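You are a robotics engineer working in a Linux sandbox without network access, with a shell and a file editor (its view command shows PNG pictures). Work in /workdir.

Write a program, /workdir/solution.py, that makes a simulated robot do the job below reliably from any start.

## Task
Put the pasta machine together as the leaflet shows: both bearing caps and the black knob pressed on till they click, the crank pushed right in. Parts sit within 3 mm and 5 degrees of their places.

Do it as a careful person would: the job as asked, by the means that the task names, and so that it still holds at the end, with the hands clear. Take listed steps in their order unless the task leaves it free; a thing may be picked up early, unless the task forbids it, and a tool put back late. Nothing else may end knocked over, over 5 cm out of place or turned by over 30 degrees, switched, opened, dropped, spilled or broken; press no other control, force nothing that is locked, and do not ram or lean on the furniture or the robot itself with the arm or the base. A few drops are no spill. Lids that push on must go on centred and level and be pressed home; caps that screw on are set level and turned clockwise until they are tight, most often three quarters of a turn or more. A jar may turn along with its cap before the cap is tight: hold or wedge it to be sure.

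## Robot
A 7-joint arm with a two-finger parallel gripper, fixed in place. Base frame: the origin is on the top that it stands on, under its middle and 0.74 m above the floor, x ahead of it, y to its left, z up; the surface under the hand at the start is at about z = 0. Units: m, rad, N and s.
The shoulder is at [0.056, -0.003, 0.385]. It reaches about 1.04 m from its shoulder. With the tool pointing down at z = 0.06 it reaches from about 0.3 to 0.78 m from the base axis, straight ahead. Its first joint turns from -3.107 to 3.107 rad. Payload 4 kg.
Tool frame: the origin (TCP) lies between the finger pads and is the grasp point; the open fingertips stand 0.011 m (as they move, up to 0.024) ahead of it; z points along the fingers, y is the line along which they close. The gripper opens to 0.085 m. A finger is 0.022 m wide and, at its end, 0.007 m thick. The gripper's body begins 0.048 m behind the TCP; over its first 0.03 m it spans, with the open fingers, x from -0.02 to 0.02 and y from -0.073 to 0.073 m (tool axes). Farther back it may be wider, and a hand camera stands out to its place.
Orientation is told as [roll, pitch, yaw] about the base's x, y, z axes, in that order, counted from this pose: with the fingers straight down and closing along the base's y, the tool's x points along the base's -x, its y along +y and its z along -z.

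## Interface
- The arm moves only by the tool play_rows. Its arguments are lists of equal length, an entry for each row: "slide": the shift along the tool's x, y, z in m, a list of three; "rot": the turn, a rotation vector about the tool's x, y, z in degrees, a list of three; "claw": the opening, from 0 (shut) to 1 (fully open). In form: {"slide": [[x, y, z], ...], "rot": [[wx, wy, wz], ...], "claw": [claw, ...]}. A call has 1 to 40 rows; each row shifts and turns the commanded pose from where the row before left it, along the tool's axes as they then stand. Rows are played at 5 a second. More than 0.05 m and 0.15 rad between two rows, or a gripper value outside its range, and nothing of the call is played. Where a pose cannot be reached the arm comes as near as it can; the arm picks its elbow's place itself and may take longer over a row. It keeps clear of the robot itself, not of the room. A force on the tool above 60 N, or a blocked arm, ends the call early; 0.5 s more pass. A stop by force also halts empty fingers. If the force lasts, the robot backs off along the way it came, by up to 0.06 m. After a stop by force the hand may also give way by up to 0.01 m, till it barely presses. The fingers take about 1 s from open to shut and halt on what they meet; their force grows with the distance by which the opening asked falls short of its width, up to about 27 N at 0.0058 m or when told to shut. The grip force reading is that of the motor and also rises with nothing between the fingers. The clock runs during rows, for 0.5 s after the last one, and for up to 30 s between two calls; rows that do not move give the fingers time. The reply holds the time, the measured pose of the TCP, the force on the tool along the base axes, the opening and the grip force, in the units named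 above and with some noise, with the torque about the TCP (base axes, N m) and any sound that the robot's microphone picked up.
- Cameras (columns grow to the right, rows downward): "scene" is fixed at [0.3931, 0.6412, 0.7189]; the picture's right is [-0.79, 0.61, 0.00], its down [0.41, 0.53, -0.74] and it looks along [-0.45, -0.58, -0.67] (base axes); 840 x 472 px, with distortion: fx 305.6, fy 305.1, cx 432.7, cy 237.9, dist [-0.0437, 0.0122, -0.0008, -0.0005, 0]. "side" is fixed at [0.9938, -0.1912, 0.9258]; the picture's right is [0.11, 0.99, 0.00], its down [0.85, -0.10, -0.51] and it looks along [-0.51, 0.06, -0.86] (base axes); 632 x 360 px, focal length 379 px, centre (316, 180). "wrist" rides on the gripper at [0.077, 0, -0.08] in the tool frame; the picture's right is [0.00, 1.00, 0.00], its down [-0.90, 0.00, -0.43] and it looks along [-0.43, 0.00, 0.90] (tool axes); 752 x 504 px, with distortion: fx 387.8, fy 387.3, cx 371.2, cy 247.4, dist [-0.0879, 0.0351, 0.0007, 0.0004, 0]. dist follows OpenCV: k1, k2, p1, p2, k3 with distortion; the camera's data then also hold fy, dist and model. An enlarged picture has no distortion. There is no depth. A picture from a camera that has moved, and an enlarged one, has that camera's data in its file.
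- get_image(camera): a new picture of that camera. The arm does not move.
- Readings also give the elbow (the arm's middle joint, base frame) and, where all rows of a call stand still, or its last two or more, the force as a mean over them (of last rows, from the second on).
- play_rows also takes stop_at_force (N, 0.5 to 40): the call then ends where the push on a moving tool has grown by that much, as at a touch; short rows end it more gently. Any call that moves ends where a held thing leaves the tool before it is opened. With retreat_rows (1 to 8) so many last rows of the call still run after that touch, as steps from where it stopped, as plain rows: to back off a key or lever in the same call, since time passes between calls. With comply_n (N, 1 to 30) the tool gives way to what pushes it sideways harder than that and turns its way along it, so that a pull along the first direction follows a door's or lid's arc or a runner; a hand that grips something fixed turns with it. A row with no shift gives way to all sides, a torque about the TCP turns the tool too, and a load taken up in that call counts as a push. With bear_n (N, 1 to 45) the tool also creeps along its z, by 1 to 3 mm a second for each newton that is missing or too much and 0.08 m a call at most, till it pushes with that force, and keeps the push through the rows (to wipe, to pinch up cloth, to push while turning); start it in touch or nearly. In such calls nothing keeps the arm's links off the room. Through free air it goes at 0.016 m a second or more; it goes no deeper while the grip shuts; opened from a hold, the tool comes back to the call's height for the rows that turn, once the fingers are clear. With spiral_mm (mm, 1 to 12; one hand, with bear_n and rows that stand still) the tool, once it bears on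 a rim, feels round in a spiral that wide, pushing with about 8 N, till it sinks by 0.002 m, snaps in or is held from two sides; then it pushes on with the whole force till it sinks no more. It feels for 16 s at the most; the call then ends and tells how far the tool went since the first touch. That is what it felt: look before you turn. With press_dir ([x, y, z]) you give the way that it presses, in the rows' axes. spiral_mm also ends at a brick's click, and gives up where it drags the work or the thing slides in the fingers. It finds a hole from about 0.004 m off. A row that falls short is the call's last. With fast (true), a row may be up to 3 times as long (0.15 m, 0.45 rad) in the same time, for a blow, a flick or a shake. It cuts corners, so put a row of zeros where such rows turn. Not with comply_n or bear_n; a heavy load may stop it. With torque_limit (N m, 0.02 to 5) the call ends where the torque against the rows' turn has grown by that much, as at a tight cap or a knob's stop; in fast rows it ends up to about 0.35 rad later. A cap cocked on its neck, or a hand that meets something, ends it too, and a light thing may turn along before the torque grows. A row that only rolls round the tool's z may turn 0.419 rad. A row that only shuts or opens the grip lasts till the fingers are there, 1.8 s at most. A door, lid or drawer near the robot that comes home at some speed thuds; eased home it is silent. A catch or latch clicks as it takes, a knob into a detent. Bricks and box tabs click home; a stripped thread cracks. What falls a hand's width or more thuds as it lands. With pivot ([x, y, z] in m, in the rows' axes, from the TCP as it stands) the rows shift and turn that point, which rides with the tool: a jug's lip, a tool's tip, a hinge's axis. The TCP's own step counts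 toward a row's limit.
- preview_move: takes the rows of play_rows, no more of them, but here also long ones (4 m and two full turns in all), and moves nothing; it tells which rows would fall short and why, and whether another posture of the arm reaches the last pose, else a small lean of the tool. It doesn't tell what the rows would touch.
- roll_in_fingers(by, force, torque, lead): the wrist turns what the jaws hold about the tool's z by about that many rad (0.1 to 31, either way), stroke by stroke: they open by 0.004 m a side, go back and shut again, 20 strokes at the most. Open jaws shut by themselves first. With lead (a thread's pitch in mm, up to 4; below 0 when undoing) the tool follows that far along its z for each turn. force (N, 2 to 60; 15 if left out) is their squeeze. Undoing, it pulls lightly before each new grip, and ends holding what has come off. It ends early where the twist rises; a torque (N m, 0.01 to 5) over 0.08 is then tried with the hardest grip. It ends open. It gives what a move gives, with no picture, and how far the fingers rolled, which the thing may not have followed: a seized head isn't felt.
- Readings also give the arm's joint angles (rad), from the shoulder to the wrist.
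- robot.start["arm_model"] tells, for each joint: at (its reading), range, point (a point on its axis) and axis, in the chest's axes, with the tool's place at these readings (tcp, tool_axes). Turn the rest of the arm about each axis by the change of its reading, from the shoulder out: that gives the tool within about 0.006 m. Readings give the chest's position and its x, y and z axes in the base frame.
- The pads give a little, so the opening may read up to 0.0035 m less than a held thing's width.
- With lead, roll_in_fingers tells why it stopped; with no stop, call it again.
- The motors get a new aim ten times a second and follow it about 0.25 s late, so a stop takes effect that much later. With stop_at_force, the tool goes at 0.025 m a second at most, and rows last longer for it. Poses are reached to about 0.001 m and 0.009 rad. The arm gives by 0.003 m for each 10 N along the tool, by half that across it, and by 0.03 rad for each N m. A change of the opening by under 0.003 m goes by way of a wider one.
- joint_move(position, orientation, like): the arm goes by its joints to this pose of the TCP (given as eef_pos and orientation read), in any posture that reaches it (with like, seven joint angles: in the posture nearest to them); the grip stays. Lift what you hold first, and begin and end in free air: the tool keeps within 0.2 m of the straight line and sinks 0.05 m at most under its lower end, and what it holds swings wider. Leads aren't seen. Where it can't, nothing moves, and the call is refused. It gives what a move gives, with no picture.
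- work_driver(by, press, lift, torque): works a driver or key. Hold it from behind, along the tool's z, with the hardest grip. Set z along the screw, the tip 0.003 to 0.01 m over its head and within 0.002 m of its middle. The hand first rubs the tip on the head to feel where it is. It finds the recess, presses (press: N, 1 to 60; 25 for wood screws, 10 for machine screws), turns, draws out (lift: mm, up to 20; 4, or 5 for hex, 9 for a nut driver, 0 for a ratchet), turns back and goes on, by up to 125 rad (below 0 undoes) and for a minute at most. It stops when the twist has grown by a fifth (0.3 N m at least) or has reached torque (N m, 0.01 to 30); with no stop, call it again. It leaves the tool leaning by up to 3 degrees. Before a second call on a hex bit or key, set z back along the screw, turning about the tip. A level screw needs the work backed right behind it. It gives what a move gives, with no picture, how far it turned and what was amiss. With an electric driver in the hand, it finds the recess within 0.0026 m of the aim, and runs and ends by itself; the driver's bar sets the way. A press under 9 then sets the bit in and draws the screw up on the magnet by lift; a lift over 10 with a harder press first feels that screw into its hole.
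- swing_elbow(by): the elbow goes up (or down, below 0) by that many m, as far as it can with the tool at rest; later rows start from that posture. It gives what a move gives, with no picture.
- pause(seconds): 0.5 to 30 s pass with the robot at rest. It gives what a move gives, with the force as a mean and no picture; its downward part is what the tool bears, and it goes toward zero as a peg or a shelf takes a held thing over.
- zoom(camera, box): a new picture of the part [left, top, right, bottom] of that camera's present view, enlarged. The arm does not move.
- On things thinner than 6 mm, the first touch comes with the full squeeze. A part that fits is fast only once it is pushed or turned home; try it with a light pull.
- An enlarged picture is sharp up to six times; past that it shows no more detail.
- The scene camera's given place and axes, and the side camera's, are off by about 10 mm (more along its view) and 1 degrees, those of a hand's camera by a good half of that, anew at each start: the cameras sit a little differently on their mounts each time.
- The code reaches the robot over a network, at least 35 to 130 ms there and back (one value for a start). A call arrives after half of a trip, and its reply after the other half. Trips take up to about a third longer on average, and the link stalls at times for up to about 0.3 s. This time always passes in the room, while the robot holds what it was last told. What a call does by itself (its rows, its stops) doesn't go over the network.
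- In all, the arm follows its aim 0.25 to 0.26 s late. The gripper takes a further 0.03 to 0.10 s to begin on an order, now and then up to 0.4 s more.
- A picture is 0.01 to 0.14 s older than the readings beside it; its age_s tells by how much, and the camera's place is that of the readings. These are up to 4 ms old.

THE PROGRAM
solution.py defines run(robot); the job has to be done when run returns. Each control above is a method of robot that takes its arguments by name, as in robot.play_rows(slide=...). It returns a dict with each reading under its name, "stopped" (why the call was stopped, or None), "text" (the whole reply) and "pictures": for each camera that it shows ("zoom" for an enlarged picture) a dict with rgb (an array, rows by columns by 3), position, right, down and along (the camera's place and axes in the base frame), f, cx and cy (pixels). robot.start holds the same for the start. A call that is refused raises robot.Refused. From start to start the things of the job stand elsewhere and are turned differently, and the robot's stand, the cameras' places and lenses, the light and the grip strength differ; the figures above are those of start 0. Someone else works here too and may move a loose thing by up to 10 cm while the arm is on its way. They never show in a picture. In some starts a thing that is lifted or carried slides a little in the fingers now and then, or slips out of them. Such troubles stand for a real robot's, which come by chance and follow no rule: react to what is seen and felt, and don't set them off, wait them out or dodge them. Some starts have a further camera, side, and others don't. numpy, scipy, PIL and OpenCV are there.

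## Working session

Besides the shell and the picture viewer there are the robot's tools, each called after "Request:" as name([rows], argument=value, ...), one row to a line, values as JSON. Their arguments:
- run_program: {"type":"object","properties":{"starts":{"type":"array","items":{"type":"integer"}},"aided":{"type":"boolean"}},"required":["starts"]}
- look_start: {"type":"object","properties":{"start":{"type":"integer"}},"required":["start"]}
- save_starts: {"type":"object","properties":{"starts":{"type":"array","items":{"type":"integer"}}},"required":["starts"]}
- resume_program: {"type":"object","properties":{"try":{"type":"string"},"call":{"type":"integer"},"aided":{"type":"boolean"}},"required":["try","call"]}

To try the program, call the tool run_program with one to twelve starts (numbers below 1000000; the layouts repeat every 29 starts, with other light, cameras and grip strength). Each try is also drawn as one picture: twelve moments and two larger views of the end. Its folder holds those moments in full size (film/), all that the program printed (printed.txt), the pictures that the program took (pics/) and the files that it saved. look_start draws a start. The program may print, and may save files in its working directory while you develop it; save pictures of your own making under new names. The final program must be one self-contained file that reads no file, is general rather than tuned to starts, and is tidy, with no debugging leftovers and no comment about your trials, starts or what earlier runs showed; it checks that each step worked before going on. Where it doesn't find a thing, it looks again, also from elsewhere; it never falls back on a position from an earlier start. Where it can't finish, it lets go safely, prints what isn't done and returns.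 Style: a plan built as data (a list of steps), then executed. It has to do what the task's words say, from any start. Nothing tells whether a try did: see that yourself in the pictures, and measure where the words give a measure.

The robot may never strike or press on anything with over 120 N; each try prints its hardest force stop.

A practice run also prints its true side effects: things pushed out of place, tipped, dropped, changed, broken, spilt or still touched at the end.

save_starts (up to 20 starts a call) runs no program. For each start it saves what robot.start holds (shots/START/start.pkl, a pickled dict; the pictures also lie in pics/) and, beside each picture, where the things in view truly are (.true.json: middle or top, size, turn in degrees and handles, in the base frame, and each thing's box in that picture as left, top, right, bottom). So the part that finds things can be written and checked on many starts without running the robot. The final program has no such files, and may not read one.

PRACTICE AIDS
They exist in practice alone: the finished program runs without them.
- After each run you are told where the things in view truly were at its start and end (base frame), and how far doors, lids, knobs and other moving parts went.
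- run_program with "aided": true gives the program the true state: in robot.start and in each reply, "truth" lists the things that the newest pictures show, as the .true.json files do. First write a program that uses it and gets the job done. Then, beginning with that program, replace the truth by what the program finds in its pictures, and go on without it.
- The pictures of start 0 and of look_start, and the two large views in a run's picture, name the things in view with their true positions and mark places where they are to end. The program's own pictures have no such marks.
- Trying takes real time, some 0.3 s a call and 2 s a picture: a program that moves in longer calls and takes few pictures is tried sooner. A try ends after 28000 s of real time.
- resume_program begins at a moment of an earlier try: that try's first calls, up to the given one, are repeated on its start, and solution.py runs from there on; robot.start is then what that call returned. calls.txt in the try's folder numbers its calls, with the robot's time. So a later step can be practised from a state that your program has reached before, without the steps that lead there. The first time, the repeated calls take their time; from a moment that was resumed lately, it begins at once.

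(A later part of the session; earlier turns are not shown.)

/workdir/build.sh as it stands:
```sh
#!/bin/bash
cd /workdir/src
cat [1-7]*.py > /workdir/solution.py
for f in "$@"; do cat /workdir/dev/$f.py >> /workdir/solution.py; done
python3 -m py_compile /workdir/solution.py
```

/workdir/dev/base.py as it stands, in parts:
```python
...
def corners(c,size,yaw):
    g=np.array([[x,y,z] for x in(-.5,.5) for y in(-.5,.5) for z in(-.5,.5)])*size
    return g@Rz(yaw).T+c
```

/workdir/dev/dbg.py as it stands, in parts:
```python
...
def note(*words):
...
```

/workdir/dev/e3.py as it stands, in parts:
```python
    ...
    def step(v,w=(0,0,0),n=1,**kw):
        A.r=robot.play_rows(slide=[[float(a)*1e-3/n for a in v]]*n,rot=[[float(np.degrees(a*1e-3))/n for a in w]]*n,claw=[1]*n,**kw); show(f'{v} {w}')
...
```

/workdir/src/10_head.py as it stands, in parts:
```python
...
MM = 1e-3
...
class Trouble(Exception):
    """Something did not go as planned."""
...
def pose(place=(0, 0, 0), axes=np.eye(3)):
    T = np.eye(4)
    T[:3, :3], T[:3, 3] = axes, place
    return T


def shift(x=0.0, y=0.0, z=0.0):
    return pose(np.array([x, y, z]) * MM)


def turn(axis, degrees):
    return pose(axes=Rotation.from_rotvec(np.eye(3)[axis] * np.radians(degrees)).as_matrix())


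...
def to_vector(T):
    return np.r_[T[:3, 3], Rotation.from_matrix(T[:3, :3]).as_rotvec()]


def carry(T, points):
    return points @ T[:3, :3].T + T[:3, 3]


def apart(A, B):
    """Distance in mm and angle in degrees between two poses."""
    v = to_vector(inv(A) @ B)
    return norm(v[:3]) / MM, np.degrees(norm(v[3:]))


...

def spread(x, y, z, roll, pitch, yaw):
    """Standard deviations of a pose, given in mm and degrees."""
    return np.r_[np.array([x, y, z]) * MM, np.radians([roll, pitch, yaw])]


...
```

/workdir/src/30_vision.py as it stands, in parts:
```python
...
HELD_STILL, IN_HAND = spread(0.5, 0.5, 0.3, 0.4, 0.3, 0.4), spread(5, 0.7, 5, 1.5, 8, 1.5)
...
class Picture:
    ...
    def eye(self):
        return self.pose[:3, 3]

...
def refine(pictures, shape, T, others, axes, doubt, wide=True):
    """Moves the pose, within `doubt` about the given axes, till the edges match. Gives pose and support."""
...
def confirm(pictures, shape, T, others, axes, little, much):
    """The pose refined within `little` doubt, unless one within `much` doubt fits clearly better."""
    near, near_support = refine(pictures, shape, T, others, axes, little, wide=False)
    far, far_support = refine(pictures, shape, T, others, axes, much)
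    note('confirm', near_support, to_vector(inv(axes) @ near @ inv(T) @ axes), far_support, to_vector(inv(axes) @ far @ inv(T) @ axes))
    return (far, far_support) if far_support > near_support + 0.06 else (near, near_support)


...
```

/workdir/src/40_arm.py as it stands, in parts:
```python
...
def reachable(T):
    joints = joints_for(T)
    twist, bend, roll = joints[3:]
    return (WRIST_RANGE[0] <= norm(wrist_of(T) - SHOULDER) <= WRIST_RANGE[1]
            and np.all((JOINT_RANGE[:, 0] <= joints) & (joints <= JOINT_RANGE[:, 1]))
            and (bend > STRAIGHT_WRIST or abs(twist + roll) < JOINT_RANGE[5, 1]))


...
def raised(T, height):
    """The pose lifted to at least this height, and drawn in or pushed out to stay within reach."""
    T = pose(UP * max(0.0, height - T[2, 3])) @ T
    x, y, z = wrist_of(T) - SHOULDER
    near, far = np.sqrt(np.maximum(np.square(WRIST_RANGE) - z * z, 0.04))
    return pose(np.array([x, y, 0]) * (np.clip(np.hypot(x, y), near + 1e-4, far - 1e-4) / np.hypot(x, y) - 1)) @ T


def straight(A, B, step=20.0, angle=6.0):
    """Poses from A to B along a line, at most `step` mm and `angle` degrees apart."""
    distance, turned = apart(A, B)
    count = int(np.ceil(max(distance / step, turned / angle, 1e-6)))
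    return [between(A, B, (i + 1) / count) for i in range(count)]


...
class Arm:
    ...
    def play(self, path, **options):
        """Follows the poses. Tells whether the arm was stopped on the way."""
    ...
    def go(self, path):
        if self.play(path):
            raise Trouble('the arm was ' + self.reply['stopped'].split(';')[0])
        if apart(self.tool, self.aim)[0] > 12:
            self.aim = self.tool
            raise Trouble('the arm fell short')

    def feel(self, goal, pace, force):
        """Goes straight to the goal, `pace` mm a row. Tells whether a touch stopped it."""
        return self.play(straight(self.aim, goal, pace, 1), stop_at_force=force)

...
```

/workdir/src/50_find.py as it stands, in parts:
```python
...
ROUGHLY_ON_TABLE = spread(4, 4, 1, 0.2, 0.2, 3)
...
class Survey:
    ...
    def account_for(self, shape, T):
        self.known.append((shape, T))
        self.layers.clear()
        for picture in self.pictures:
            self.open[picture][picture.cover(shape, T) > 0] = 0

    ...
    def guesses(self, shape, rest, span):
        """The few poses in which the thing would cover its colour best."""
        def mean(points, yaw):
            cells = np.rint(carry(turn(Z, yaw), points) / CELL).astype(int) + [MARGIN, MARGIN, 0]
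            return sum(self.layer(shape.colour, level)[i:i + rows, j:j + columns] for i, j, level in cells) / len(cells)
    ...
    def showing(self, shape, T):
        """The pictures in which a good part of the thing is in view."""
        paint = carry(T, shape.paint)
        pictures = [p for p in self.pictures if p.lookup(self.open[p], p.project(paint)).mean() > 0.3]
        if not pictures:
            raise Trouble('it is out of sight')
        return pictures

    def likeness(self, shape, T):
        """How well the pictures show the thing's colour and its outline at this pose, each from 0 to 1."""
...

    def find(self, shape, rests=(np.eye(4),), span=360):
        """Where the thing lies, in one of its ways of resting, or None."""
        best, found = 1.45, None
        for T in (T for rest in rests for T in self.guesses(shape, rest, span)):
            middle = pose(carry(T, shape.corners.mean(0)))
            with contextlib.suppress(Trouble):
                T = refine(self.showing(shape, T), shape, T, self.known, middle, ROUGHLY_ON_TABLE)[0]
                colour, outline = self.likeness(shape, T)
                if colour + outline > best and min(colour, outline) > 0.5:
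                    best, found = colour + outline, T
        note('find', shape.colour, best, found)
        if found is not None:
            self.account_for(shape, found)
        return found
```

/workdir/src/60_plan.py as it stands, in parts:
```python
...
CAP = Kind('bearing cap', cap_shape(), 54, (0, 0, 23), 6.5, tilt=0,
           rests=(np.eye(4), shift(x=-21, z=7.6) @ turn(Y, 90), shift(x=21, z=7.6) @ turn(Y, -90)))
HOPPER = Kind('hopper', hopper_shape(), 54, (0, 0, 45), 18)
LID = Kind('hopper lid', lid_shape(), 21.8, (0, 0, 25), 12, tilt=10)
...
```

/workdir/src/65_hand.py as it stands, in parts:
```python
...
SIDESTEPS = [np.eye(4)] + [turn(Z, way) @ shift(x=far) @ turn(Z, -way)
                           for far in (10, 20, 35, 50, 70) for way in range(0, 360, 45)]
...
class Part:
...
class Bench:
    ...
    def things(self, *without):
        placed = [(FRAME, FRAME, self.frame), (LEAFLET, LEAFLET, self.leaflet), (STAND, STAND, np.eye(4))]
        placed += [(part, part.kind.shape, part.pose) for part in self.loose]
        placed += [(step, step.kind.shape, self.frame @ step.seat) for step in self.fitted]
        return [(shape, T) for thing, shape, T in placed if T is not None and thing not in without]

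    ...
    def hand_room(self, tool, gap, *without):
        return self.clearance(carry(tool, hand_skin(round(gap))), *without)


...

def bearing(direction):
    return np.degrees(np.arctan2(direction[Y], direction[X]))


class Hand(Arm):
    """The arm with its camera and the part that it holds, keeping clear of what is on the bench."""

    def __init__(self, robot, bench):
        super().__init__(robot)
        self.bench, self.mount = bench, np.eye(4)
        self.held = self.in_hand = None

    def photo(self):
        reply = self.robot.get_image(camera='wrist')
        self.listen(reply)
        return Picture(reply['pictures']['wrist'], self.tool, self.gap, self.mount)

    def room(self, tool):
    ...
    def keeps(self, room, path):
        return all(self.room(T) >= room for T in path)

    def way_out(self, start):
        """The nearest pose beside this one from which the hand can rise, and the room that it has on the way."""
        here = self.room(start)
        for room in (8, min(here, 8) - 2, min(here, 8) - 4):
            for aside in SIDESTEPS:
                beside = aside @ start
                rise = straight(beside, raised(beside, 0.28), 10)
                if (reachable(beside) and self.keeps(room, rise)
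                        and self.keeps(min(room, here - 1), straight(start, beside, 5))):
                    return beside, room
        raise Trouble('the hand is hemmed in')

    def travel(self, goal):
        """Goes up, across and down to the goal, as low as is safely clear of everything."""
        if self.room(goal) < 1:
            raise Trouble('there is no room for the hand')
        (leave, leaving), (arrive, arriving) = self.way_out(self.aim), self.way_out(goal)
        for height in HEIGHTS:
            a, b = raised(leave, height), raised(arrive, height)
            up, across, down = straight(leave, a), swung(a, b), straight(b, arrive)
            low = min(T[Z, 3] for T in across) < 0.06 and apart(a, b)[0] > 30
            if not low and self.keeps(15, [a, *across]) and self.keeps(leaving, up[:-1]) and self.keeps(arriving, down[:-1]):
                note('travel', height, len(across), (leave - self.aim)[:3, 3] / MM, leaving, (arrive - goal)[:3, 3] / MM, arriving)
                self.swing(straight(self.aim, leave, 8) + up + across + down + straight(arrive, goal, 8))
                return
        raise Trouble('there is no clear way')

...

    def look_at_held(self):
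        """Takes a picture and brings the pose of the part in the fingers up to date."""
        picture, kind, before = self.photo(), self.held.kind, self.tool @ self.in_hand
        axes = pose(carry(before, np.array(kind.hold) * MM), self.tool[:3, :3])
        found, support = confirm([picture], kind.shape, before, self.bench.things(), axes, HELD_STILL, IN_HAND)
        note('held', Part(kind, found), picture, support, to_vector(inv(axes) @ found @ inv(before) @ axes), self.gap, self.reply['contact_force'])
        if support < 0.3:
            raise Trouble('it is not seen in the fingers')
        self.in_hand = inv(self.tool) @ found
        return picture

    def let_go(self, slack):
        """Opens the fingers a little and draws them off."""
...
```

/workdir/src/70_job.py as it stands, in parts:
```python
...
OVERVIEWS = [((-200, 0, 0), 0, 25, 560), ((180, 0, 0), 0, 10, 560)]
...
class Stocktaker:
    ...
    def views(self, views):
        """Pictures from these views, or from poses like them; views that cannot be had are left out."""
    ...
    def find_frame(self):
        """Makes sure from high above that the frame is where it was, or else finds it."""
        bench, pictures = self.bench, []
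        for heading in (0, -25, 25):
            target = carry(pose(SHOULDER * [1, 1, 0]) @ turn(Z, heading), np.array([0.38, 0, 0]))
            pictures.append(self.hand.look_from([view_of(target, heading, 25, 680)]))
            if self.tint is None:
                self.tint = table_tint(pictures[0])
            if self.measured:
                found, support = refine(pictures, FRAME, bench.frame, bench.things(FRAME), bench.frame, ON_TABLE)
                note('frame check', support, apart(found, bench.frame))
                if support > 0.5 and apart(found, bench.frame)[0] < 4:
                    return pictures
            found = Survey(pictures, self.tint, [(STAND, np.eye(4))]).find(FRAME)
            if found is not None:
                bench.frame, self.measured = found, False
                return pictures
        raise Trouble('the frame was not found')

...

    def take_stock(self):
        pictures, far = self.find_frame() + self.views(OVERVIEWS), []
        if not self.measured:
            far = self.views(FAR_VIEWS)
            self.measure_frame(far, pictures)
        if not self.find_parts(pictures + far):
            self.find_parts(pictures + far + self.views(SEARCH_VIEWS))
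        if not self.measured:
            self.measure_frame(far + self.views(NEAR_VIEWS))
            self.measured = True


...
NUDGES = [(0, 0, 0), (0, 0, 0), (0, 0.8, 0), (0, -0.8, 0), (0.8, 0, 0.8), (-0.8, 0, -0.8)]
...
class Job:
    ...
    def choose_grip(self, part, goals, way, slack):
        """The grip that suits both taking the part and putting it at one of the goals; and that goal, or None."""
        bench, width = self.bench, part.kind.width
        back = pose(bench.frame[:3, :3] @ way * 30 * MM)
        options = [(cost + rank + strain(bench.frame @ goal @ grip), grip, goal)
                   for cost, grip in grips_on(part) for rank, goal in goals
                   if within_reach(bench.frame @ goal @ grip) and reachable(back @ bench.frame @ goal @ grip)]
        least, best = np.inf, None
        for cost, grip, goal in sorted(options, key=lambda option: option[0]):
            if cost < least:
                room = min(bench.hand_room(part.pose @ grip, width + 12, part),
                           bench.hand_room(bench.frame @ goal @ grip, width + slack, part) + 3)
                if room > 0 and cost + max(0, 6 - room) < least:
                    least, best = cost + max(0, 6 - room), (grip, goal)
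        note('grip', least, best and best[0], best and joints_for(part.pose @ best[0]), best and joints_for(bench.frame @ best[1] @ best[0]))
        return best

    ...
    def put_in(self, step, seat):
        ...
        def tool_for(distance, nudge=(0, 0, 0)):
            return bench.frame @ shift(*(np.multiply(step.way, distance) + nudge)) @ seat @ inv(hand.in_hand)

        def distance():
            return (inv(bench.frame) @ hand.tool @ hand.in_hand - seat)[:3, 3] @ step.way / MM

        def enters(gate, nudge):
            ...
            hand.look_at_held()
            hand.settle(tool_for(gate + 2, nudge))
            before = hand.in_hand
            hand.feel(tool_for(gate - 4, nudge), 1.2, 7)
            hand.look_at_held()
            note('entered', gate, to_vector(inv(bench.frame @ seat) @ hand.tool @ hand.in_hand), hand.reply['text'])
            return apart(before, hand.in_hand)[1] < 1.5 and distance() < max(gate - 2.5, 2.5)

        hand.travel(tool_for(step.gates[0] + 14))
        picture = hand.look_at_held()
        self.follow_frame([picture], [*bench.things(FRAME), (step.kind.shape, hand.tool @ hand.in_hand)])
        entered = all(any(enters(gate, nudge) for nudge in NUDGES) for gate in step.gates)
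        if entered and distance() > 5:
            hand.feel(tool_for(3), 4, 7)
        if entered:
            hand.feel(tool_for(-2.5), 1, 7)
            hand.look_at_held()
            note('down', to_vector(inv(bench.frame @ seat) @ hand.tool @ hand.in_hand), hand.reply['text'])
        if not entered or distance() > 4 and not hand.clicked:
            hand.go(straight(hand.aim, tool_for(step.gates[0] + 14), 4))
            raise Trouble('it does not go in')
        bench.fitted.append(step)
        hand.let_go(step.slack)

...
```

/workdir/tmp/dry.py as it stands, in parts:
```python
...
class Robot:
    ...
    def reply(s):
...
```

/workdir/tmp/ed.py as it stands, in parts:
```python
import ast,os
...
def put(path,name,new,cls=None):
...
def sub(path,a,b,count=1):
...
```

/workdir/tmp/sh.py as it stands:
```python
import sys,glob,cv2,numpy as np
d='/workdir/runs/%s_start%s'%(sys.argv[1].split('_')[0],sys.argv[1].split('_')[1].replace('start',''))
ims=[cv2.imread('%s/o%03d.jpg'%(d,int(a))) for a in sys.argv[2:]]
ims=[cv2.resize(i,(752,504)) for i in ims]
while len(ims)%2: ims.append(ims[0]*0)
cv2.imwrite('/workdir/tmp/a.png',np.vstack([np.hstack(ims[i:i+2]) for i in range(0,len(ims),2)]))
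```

View /workdir/tmp/a.png

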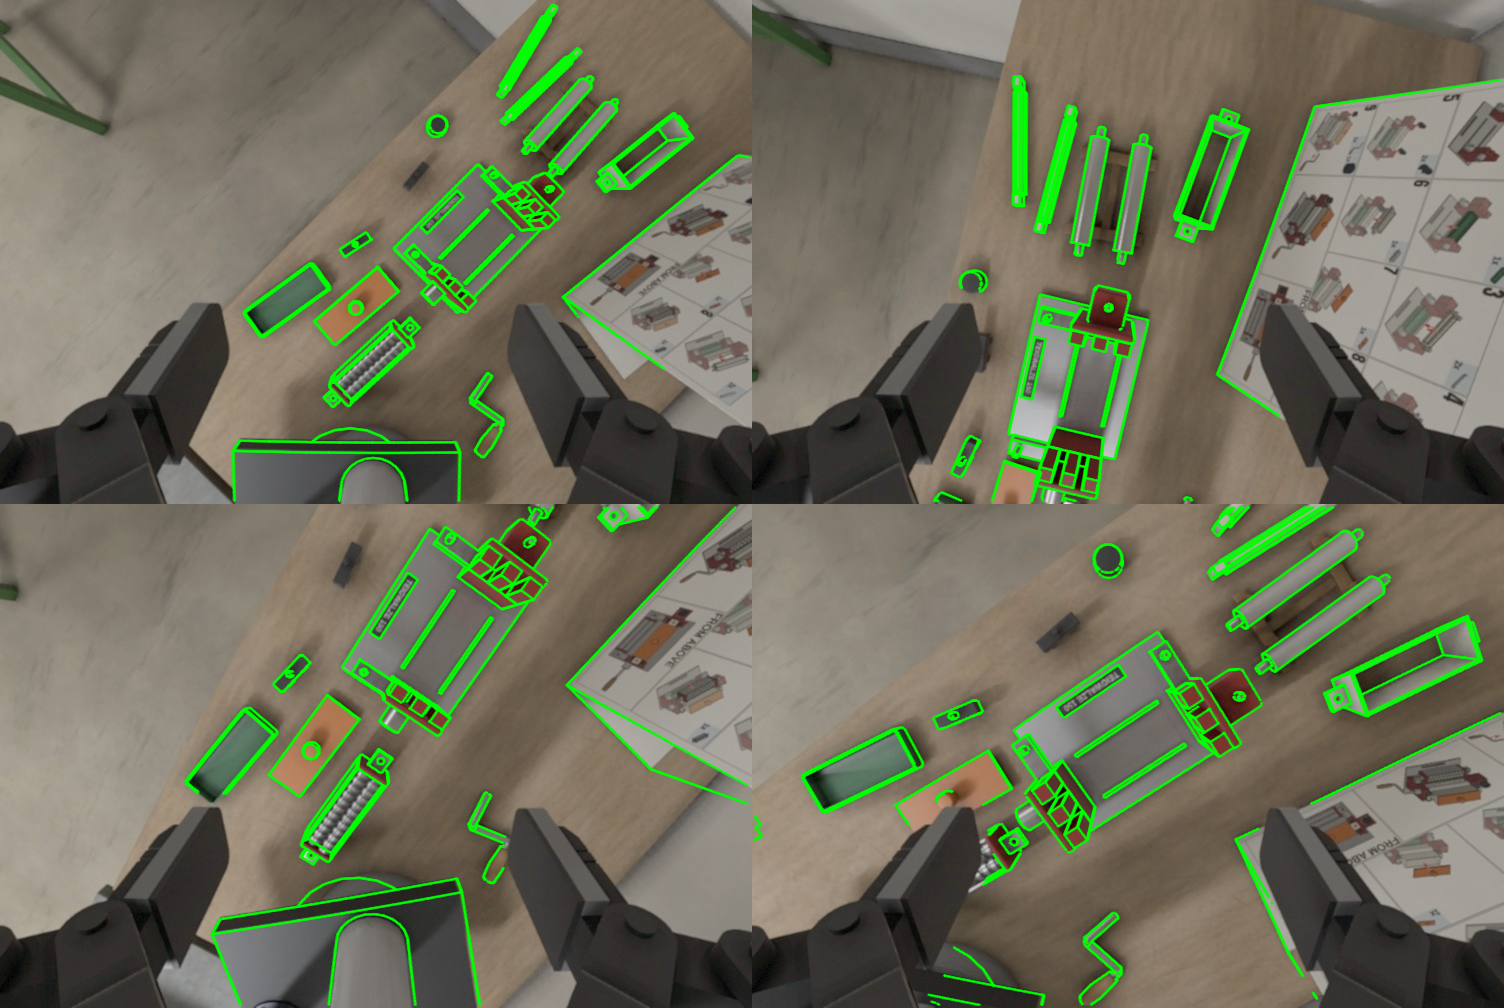

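```bash
cd /workdir/tmp && cat > e.py <<'E'
from ed import *
H='src/65_hand.py'
put(F,'find','''
    def find(self, shape, rests=(np.eye(4),), span=360):
        """Where the thing lies, in one of its ways of resting, or None."""
        best, found = 1.4, None
        for rank, rest in enumerate(rests):
            for T in self.guesses(shape, rest, span):
                with contextlib.suppress(Trouble):
                    pictures, middle = self.showing(shape, T), pose(carry(T, shape.corners.mean(0)))
                    T = refine(pictures, shape, T, self.known, middle, ROUGHLY_ON_TABLE)[0]
                    colour, outline = self.likeness(shape, T)
                    merit = colour + outline - 0.15 / len(pictures) - 0.05 * rank
                    if merit > best and min(colour, outline) > 0.5:
                        best, found = merit, flat(T @ inv(rest)) @ rest
        note('find', shape.colour, best, found)
        if found is not None:
            self.account_for(shape, found)
        return found
''','Survey')
sub('src/10_head.py','def spread(','''def bearing(direction):
    return np.degrees(np.arctan2(direction[Y], direction[X]))


def flat(T):
    """The pose on the table that has the same place and heading."""
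    return pose(T[:3, 3] * [1, 1, 0]) @ turn(Z, bearing(T[:3, X]))


def spread(''')
put(H,'bearing','')
sub(H,"\n\n\n\n\nclass Hand","\n\n\nclass Hand")
sub(P,"""tilt=0,
           rests=(np.eye(4), shift(x=-21, z=7.6) @ turn(Y, 90), shift(x=21, z=7.6) @ turn(Y, -90)))""","tilt=0)")
put(H,'way_out','''
    def way_out(self, start):
        """The nearest pose beside this one from which the hand can rise, and the room that it has on the way."""
        here = self.room(start)
        for room in (8, min(here, 8) - 2, min(here, 8) - 4):
            for aside in SIDESTEPS:
                beside = aside @ start
                if (self.keeps(room, straight(beside, raised(beside, 0.28), 10))
                        and self.keeps(min(room, here - 1), straight(start, beside, 5))
                        and reachable(beside) >= reachable(start)):
                    return beside, room
        return start, -np.inf
''','Hand')
put(H,'look_at_held','''
    def look_at_held(self):
        """Takes a picture and brings the pose of the part in the fingers up to date, if enough of it shows."""
        picture, kind, before = self.photo(), self.held.kind, self.tool @ self.in_hand
        axes = pose(carry(before, np.array(kind.hold) * MM), self.tool[:3, :3])
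        with contextlib.suppress(Trouble):
            found, support = confirm([picture], kind.shape, before, self.bench.things(), axes, HELD_STILL, IN_HAND)
            note('held', Part(kind, found), picture, support, to_vector(inv(axes) @ found @ inv(before) @ axes), self.gap, self.reply['contact_force'])
            if support > 0.35:
                self.in_hand = inv(self.tool) @ found
        return picture
''','Hand')
sub(J,'''        entered = all(any(enters(gate, nudge) for nudge in NUDGES) for gate in step.gates)
        if entered and distance() > 5:
            hand.feel(tool_for(3), 4, 7)
        if entered:
            hand.feel(tool_for(-2.5), 1, 7)
            hand.look_at_held()
            note('down', to_vector(inv(bench.frame @ seat) @ hand.tool @ hand.in_hand), hand.reply['text'])
        if not entered or distance() > 4 and not hand.clicked:
            hand.go(straight(hand.aim, tool_for(step.gates[0] + 14), 4))
            raise Trouble('it does not go in')
        bench.fitted.append(step)
''','''        try:
            if not all(any(enters(gate, nudge) for nudge in NUDGES) for gate in step.gates) or not sinks():
                raise Trouble('it does not go in')
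        except Trouble:
            hand.play(straight(hand.aim, tool_for(step.gates[0] + 14), 4))
            raise
        bench.fitted.append(step)
''')
sub(J,'''        hand.travel(tool_for(step.gates[0] + 14))
''','''        def sinks():
            if distance() > 5:
                hand.feel(tool_for(3), 4, 7)
            for pace, force in ((1, 7), (0.6, 4), (0.6, 8)):
                hand.feel(tool_for(-2.5), pace, force)
                hand.look_at_held()
                note('down', to_vector(inv(bench.frame @ seat) @ hand.tool @ hand.in_hand), hand.reply['text'])
                if distance() < 2.8 or hand.clicked:
                    return True
            return distance() < 5

        hand.travel(tool_for(step.gates[0] + 14))
''')
sub(J,'''                if support > 0.5 and apart(found, bench.frame)[0] < 4:
                    return pictures
''','''                if support > 0.6:
                    if apart(found, bench.frame)[0] > 2.5 or apart(found, bench.frame)[1] > 1:
                        bench.frame, self.measured = found, False
                    return pictures
''')
sub(J,"            if self.measured:\n                found, support","            if bench.frame is not None:\n                found, support")
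sub(J,'''    def take_stock(self):
        pictures, far = self.find_frame() + self.views(OVERVIEWS), []
''','''    def take_stock(self):
        pictures, far = [*self.find_frame(), *self.views(OVERVIEWS)], []
''')
E
python3 e.py && cd .. && ./build.sh dbg && cd tmp && python3 sh.py 021_34 96 97 98 99
```

```text
(no output)
```

View /workdir/tmp/a.png

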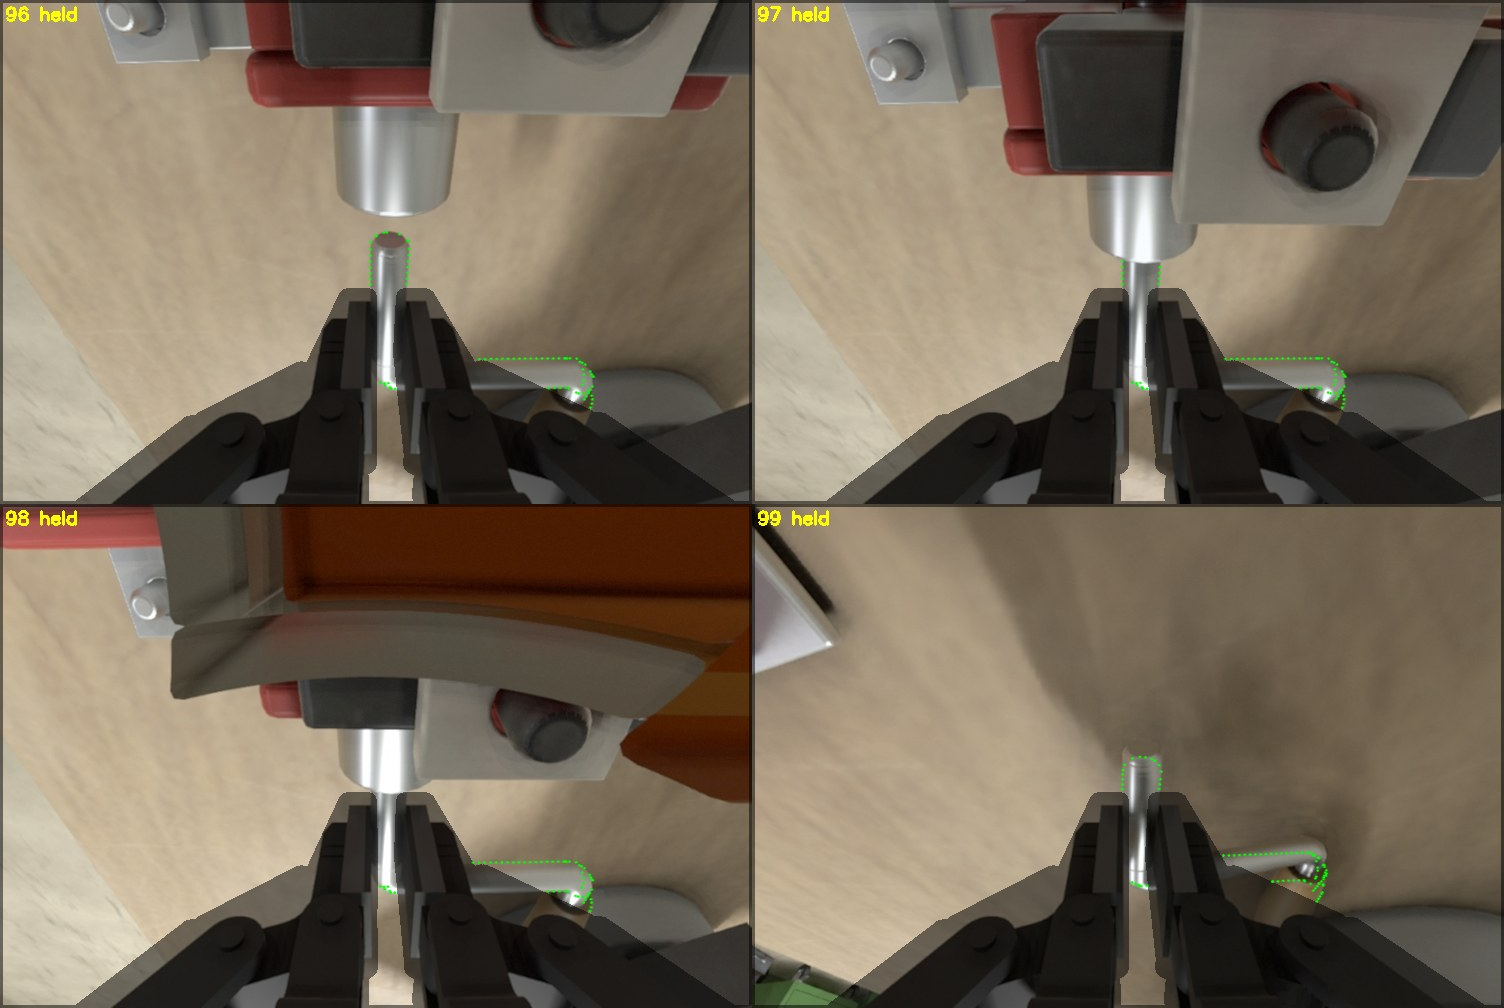

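```bash
cd /workdir/tmp && cat > e.py <<'E'
from ed import *
sub(J,'''                room = min(bench.hand_room(part.pose @ grip, width + 12, part),
                           bench.hand_room(bench.frame @ goal @ grip, width + slack, part) + 3)
                if room > 0 and cost + max(0, 6 - room) < least:
                    least, best = cost + max(0, 6 - room), (grip, goal)
''','''                here = bench.hand_room(part.pose @ grip, width + 12, part)
                there = bench.hand_room(bench.frame @ goal @ grip, width + slack, part)
                cost += max(0, 6 - here) + max(0, 7 - there) / 2
                if here > 0 and there > -3 and cost < least:
                    least, best = cost, (grip, goal)
''')
sub(J,"note('grip', least,","note('grip', least, best and bench.hand_room(part.pose @ best[0], width + 12, part), best and bench.hand_room(bench.frame @ best[1] @ best[0], width + slack, part),")
sub('src/65_hand.py',"if self.room(goal) < 1:","if self.room(goal) < -3:")
E
python3 e.py && python3 dry.py 0 5 6 && grep -h " grip " dry0.txt dry5.txt dry6.txt | cut -c1-170; cd .. && ./build.sh dbg
```

```text
0 calls 292 sim 578 cpu 16 bad 15 [('lid onto the h', 193, array([ 0.08,  0.7 ,  2.38,  0.59,  0.14, -3.01]), np.float64(0.2897655605914484))]
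5 calls 292 sim 556 cpu 15 bad 10 [('crumb tray bet', 0, array([ 0.18,  0.52,  1.47, -0.  ,  1.15, -2.96]), np.float64(0.5488531497586582))]
6 calls 289 sim 552 cpu 16 bad 3 [('knob on till i', 288, array([ 0.5 ,  0.87,  0.6 , -0.22,  1.95, -0.69]), np.float64(0.703470908522512))]
  19 61s grip 3.49 16.04 5.99 <[ 3.4   0.   29.76] [180. -10.   0.]> [ 0.19  0.9   2.09  0.47  0.29 -2.75] [-0.48  0.94  1.8   0.1   0.57 -2.92]
  43 103s grip 0.77 6.50 30.00 <[-3.22 -0.   26.37] [180.  -5. 180.]> [-0.39  1.3   0.81 -0.04  0.95  0.37] [-0.46  0.74  2.06 -0.11  0.26  0.43]
  63 140s grip 4.15 6.50 0.50 <[-3.22 -0.   26.37] [180.  -5. 180.]> [-0.3   1.4   0.57 -0.06  1.1   0.7 ] [-0.4   0.75  2.03 -0.12  0.29  0.5 ]
  82 175s grip 1.39 12.31 5.70 <[ 1.56 -0.   17.87] [180.  -5. 180.]> [-0.58  1.2   1.02 -0.03  0.84  0.31] [-0.46  0.68  2.07 -0.09  0.31  0.42]
 101 209s grip 4.20 18.81 -0.23 <[ 3.27 -0.   18.55] [180. -10. 180.]> [-0.48  1.19  1.06 -0.1   0.73  0.46] [ 0.08  1.06  1.59 -0.71  1.19  1.31]
 124 248s grip 1.55 18.31 4.56 <[-0.   -0.   37.08] [180.   0. 180.]> [-0.2   0.97  1.68 -0.    0.49 -0.71] [-0.5   0.77  1.67 -0.    0.7   0.28]
 147 289s grip 1.55 20.56 4.56 <[-0.   -0.   37.08] [180.   0. 180.]> [-0.06  0.99  1.62 -0.    0.54 -0.57] [-0.37  0.56  2.21 -0.    0.37  0.42]
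 171 333s grip 0.40 30.00 30.00 <[ 1.27 -0.   49.73] [180. -15. 180.]> [-0.7   1.14  1.17 -0.09  0.58  0.26] [-0.37  0.53  2.19 -0.53  0.21  0.93]
 190 367s grip 2.78 18.28 6.30 <[-1.13  0.   37.87] [180.  -5.   0.]> [ 0.08  0.86  2.38 -1.05 -0.07 -1.37] [-0.42  0.51  2.01 -0.06  0.55  0.41]
 210 408s grip 4.94 22.04 5.81 <[-7.63 -0.   53.35] [180.  25. 180.]> [-0.34  0.92  2.44  0.92  0.27 -0.41] [-0.26  1.1   1.18 -0.04  1.4   0.62]
 230 445s grip 9.14 0.90 6.00 <[35.    0.   19.01] [180.   0.   0.]> [-1.01  0.89  2.2   0.13  0.14  2.74] [-0.24  0.6   2.37  0.    0.18 -2.6 ]
 267 530s grip 0.53 11.52 6.21 <[-0.    0.   28.93] [180.   0.  30.]> [-0.16  1.08  1.38 -0.    0.68  0.14] [-0.53  0.86  1.52 -0.    0.76  0.26]
  19 62s grip 3.51 16.04 5.99 <[ 3.4   0.   29.76] [180. -10.   0.]> [ 0.23  0.9   2.16  0.78  0.22 -2.81] [-0.49  0.94  1.8   0.09  0.58 -2.93]
  43 104s grip 0.73 6.50 30.00 <[-3.22 -0.   26.37] [180.  -5. 180.]> [-0.43  1.38  0.61 -0.03  1.07  0.28] [-0.46  0.74  2.06 -0.11  0.26  0.42]
  63 141s grip 5.33 6.50 0.50 <[-1.29 -0.   27.05] [180. -10. 180.]> [-0.33  1.4   0.58 -0.07  1.    0.37] [-0.46  0.83  1.78  0.09  0.7  -2.89]
  84 182s grip 1.29 18.82 5.70 <[ 1.56 -0.   17.87] [180.  -5. 180.]> [-0.61  1.23  0.94 -0.    0.88  0.  ] [-0.46  0.68  2.07 -0.09  0.31  0.41]
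 104 218s grip 4.09 18.81 -0.23 <[ 3.27 -0.   18.55] [180. -10. 180.]> [-0.51  1.18  1.08 -0.03  0.7   0.11] [ 0.08  1.06  1.59 -0.72  1.19  1.3 ]
 127 256s grip 1.51 24.43 4.56 <[-0.   -0.   37.08] [180.   0. 180.]> [ 0.08  0.89  1.97 -0.    0.28 -0.58] [-0.51  0.77  1.67 -0.    0.7   0.28]
 150 299s grip 1.67 24.43 4.56 <[-0.   -0.   37.08] [180.   0. 180.]> [-0.16  1.02  1.53 -0.    0.6  -0.95] [-0.37  0.56  2.21 -0.    0.37  0.42]
 174 343s grip 0.37 17.85 30.00 <[ 1.27 -0.   49.73] [180. -15. 180.]> [-0.72  0.95  1.72 -0.1   0.21  0.18] [-0.37  0.53  2.19 -0.53  0.21  0.92]
 193 376s grip 2.97 12.01 6.30 <[-3.76 -0.   39.03] [180.  15. 180.]> [-0.06  0.88  2.3   0.9   0.23 -0.14] [-0.51  0.7   1.64  0.08  1.06  0.23]
 212 410s grip 4.35 12.27 6.00 <[-5.89 -0.   53.19] [180.  20. 180.]> [-0.27  0.88  2.43  0.91  0.22 -0.4 ] [-0.23  1.05  1.28 -0.08  1.29  0.66]
 232 446s grip 3.72 6.31 4.33 <[31.4  -0.   20.42] [180.  10. 180.]> [-0.82  0.94  2.41  1.35  0.13 -1.03] [-0.33  0.64  2.21  0.17  0.45  0.29]
 267 509s grip 0.50 11.52 6.21 <[-0.    0.   28.93] [180.   0.  60.]> [-0.25  1.21  1.02 -0.    0.91 -0.07] [-0.53  0.86  1.52 -0.    0.76  0.26]
  19 61s grip 3.44 15.96 5.99 <[ 3.4   0.   29.76] [180. -10.   0.]> [ 1.04  0.91  2.02  0.4   0.35 -2.66] [ 0.4   0.94  1.8   0.13  0.57 -2.85]
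  43 103s grip 0.93 6.50 30.00 <[-3.22 -0.   26.37] [180.  -5. 180.]> [ 0.48  1.32  0.77 -0.07  0.99  0.71] [ 0.44  0.74  2.06 -0.14  0.27  0.58]
  63 140s grip 4.16 6.50 0.50 <[-3.22 -0.   26.37] [180.  -5. 180.]> [ 0.56  1.46  0.42 -0.05  1.18  0.59] [ 0.5   0.75  2.02 -0.14  0.3   0.64]
  82 176s grip 1.38 18.82 5.70 <[ 1.56 -0.   17.87] [180.  -5. 180.]> [ 0.26  1.17  1.09 -0.02  0.79  0.13] [ 0.45  0.68  2.07 -0.12  0.31  0.56]
 101 209s grip 4.14 18.81 -0.23 <[ 3.27 -0.   18.55] [180. -10. 180.]> [ 0.37  1.14  1.19 -0.07  0.64  0.28] [ 0.94  1.09  1.5  -0.65  1.26  1.29]
 124 248s grip 1.67 23.80 4.56 <[-0.   -0.   37.08] [180.   0. 180.]> [ 0.83  0.91  1.91 -0.    0.33 -0.99] [ 0.37  0.77  1.68 -0.    0.7   0.37]
 147 291s grip 1.53 19.83 4.56 <[-0.   -0.   37.08] [180.   0. 180.]> [ 0.7   1.02  1.52 -0.    0.6  -0.38] [ 0.55  0.57  2.2  -0.    0.38  0.55]
 170 334s grip 0.47 30.00 30.00 <[ 1.27 -0.   49.73] [180. -15. 180.]> [ 0.09  0.95  1.73 -0.18  0.21  0.31] [ 0.55  0.53  2.18 -0.59  0.24  1.11]
 189 367s grip 4.93 5.53 6.30 <[-8.25 -0.   39.28] [180.  30. 180.]> [ 0.84  0.97  2.2   0.89  0.5  -0.05] [0.32 0.87 1.37 0.16 1.4  0.25]
 211 405s grip 4.51 7.30 6.00 <[-5.89 -0.   53.19] [180.  20. 180.]> [ 0.5   0.88  2.42  1.13  0.25 -0.42] [ 0.63  1.07  1.23 -0.05  1.32  0.71]
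 231 443s grip 2.36 6.39 6.00 <[35.   -0.   19.01] [180.   0. 180.]> [ 0.09  0.92  2.46  0.   -0.14 -0.47] [ 0.69  0.6   2.33 -0.    0.2   0.69]
 264 504s grip 0.57 11.52 6.21 <[-0.    0.   28.93] [180.   0.  30.]> [ 0.64  1.13  1.25 -0.    0.76  0.18] [ 0.35  0.85  1.54 -0.    0.75  0.35]
```

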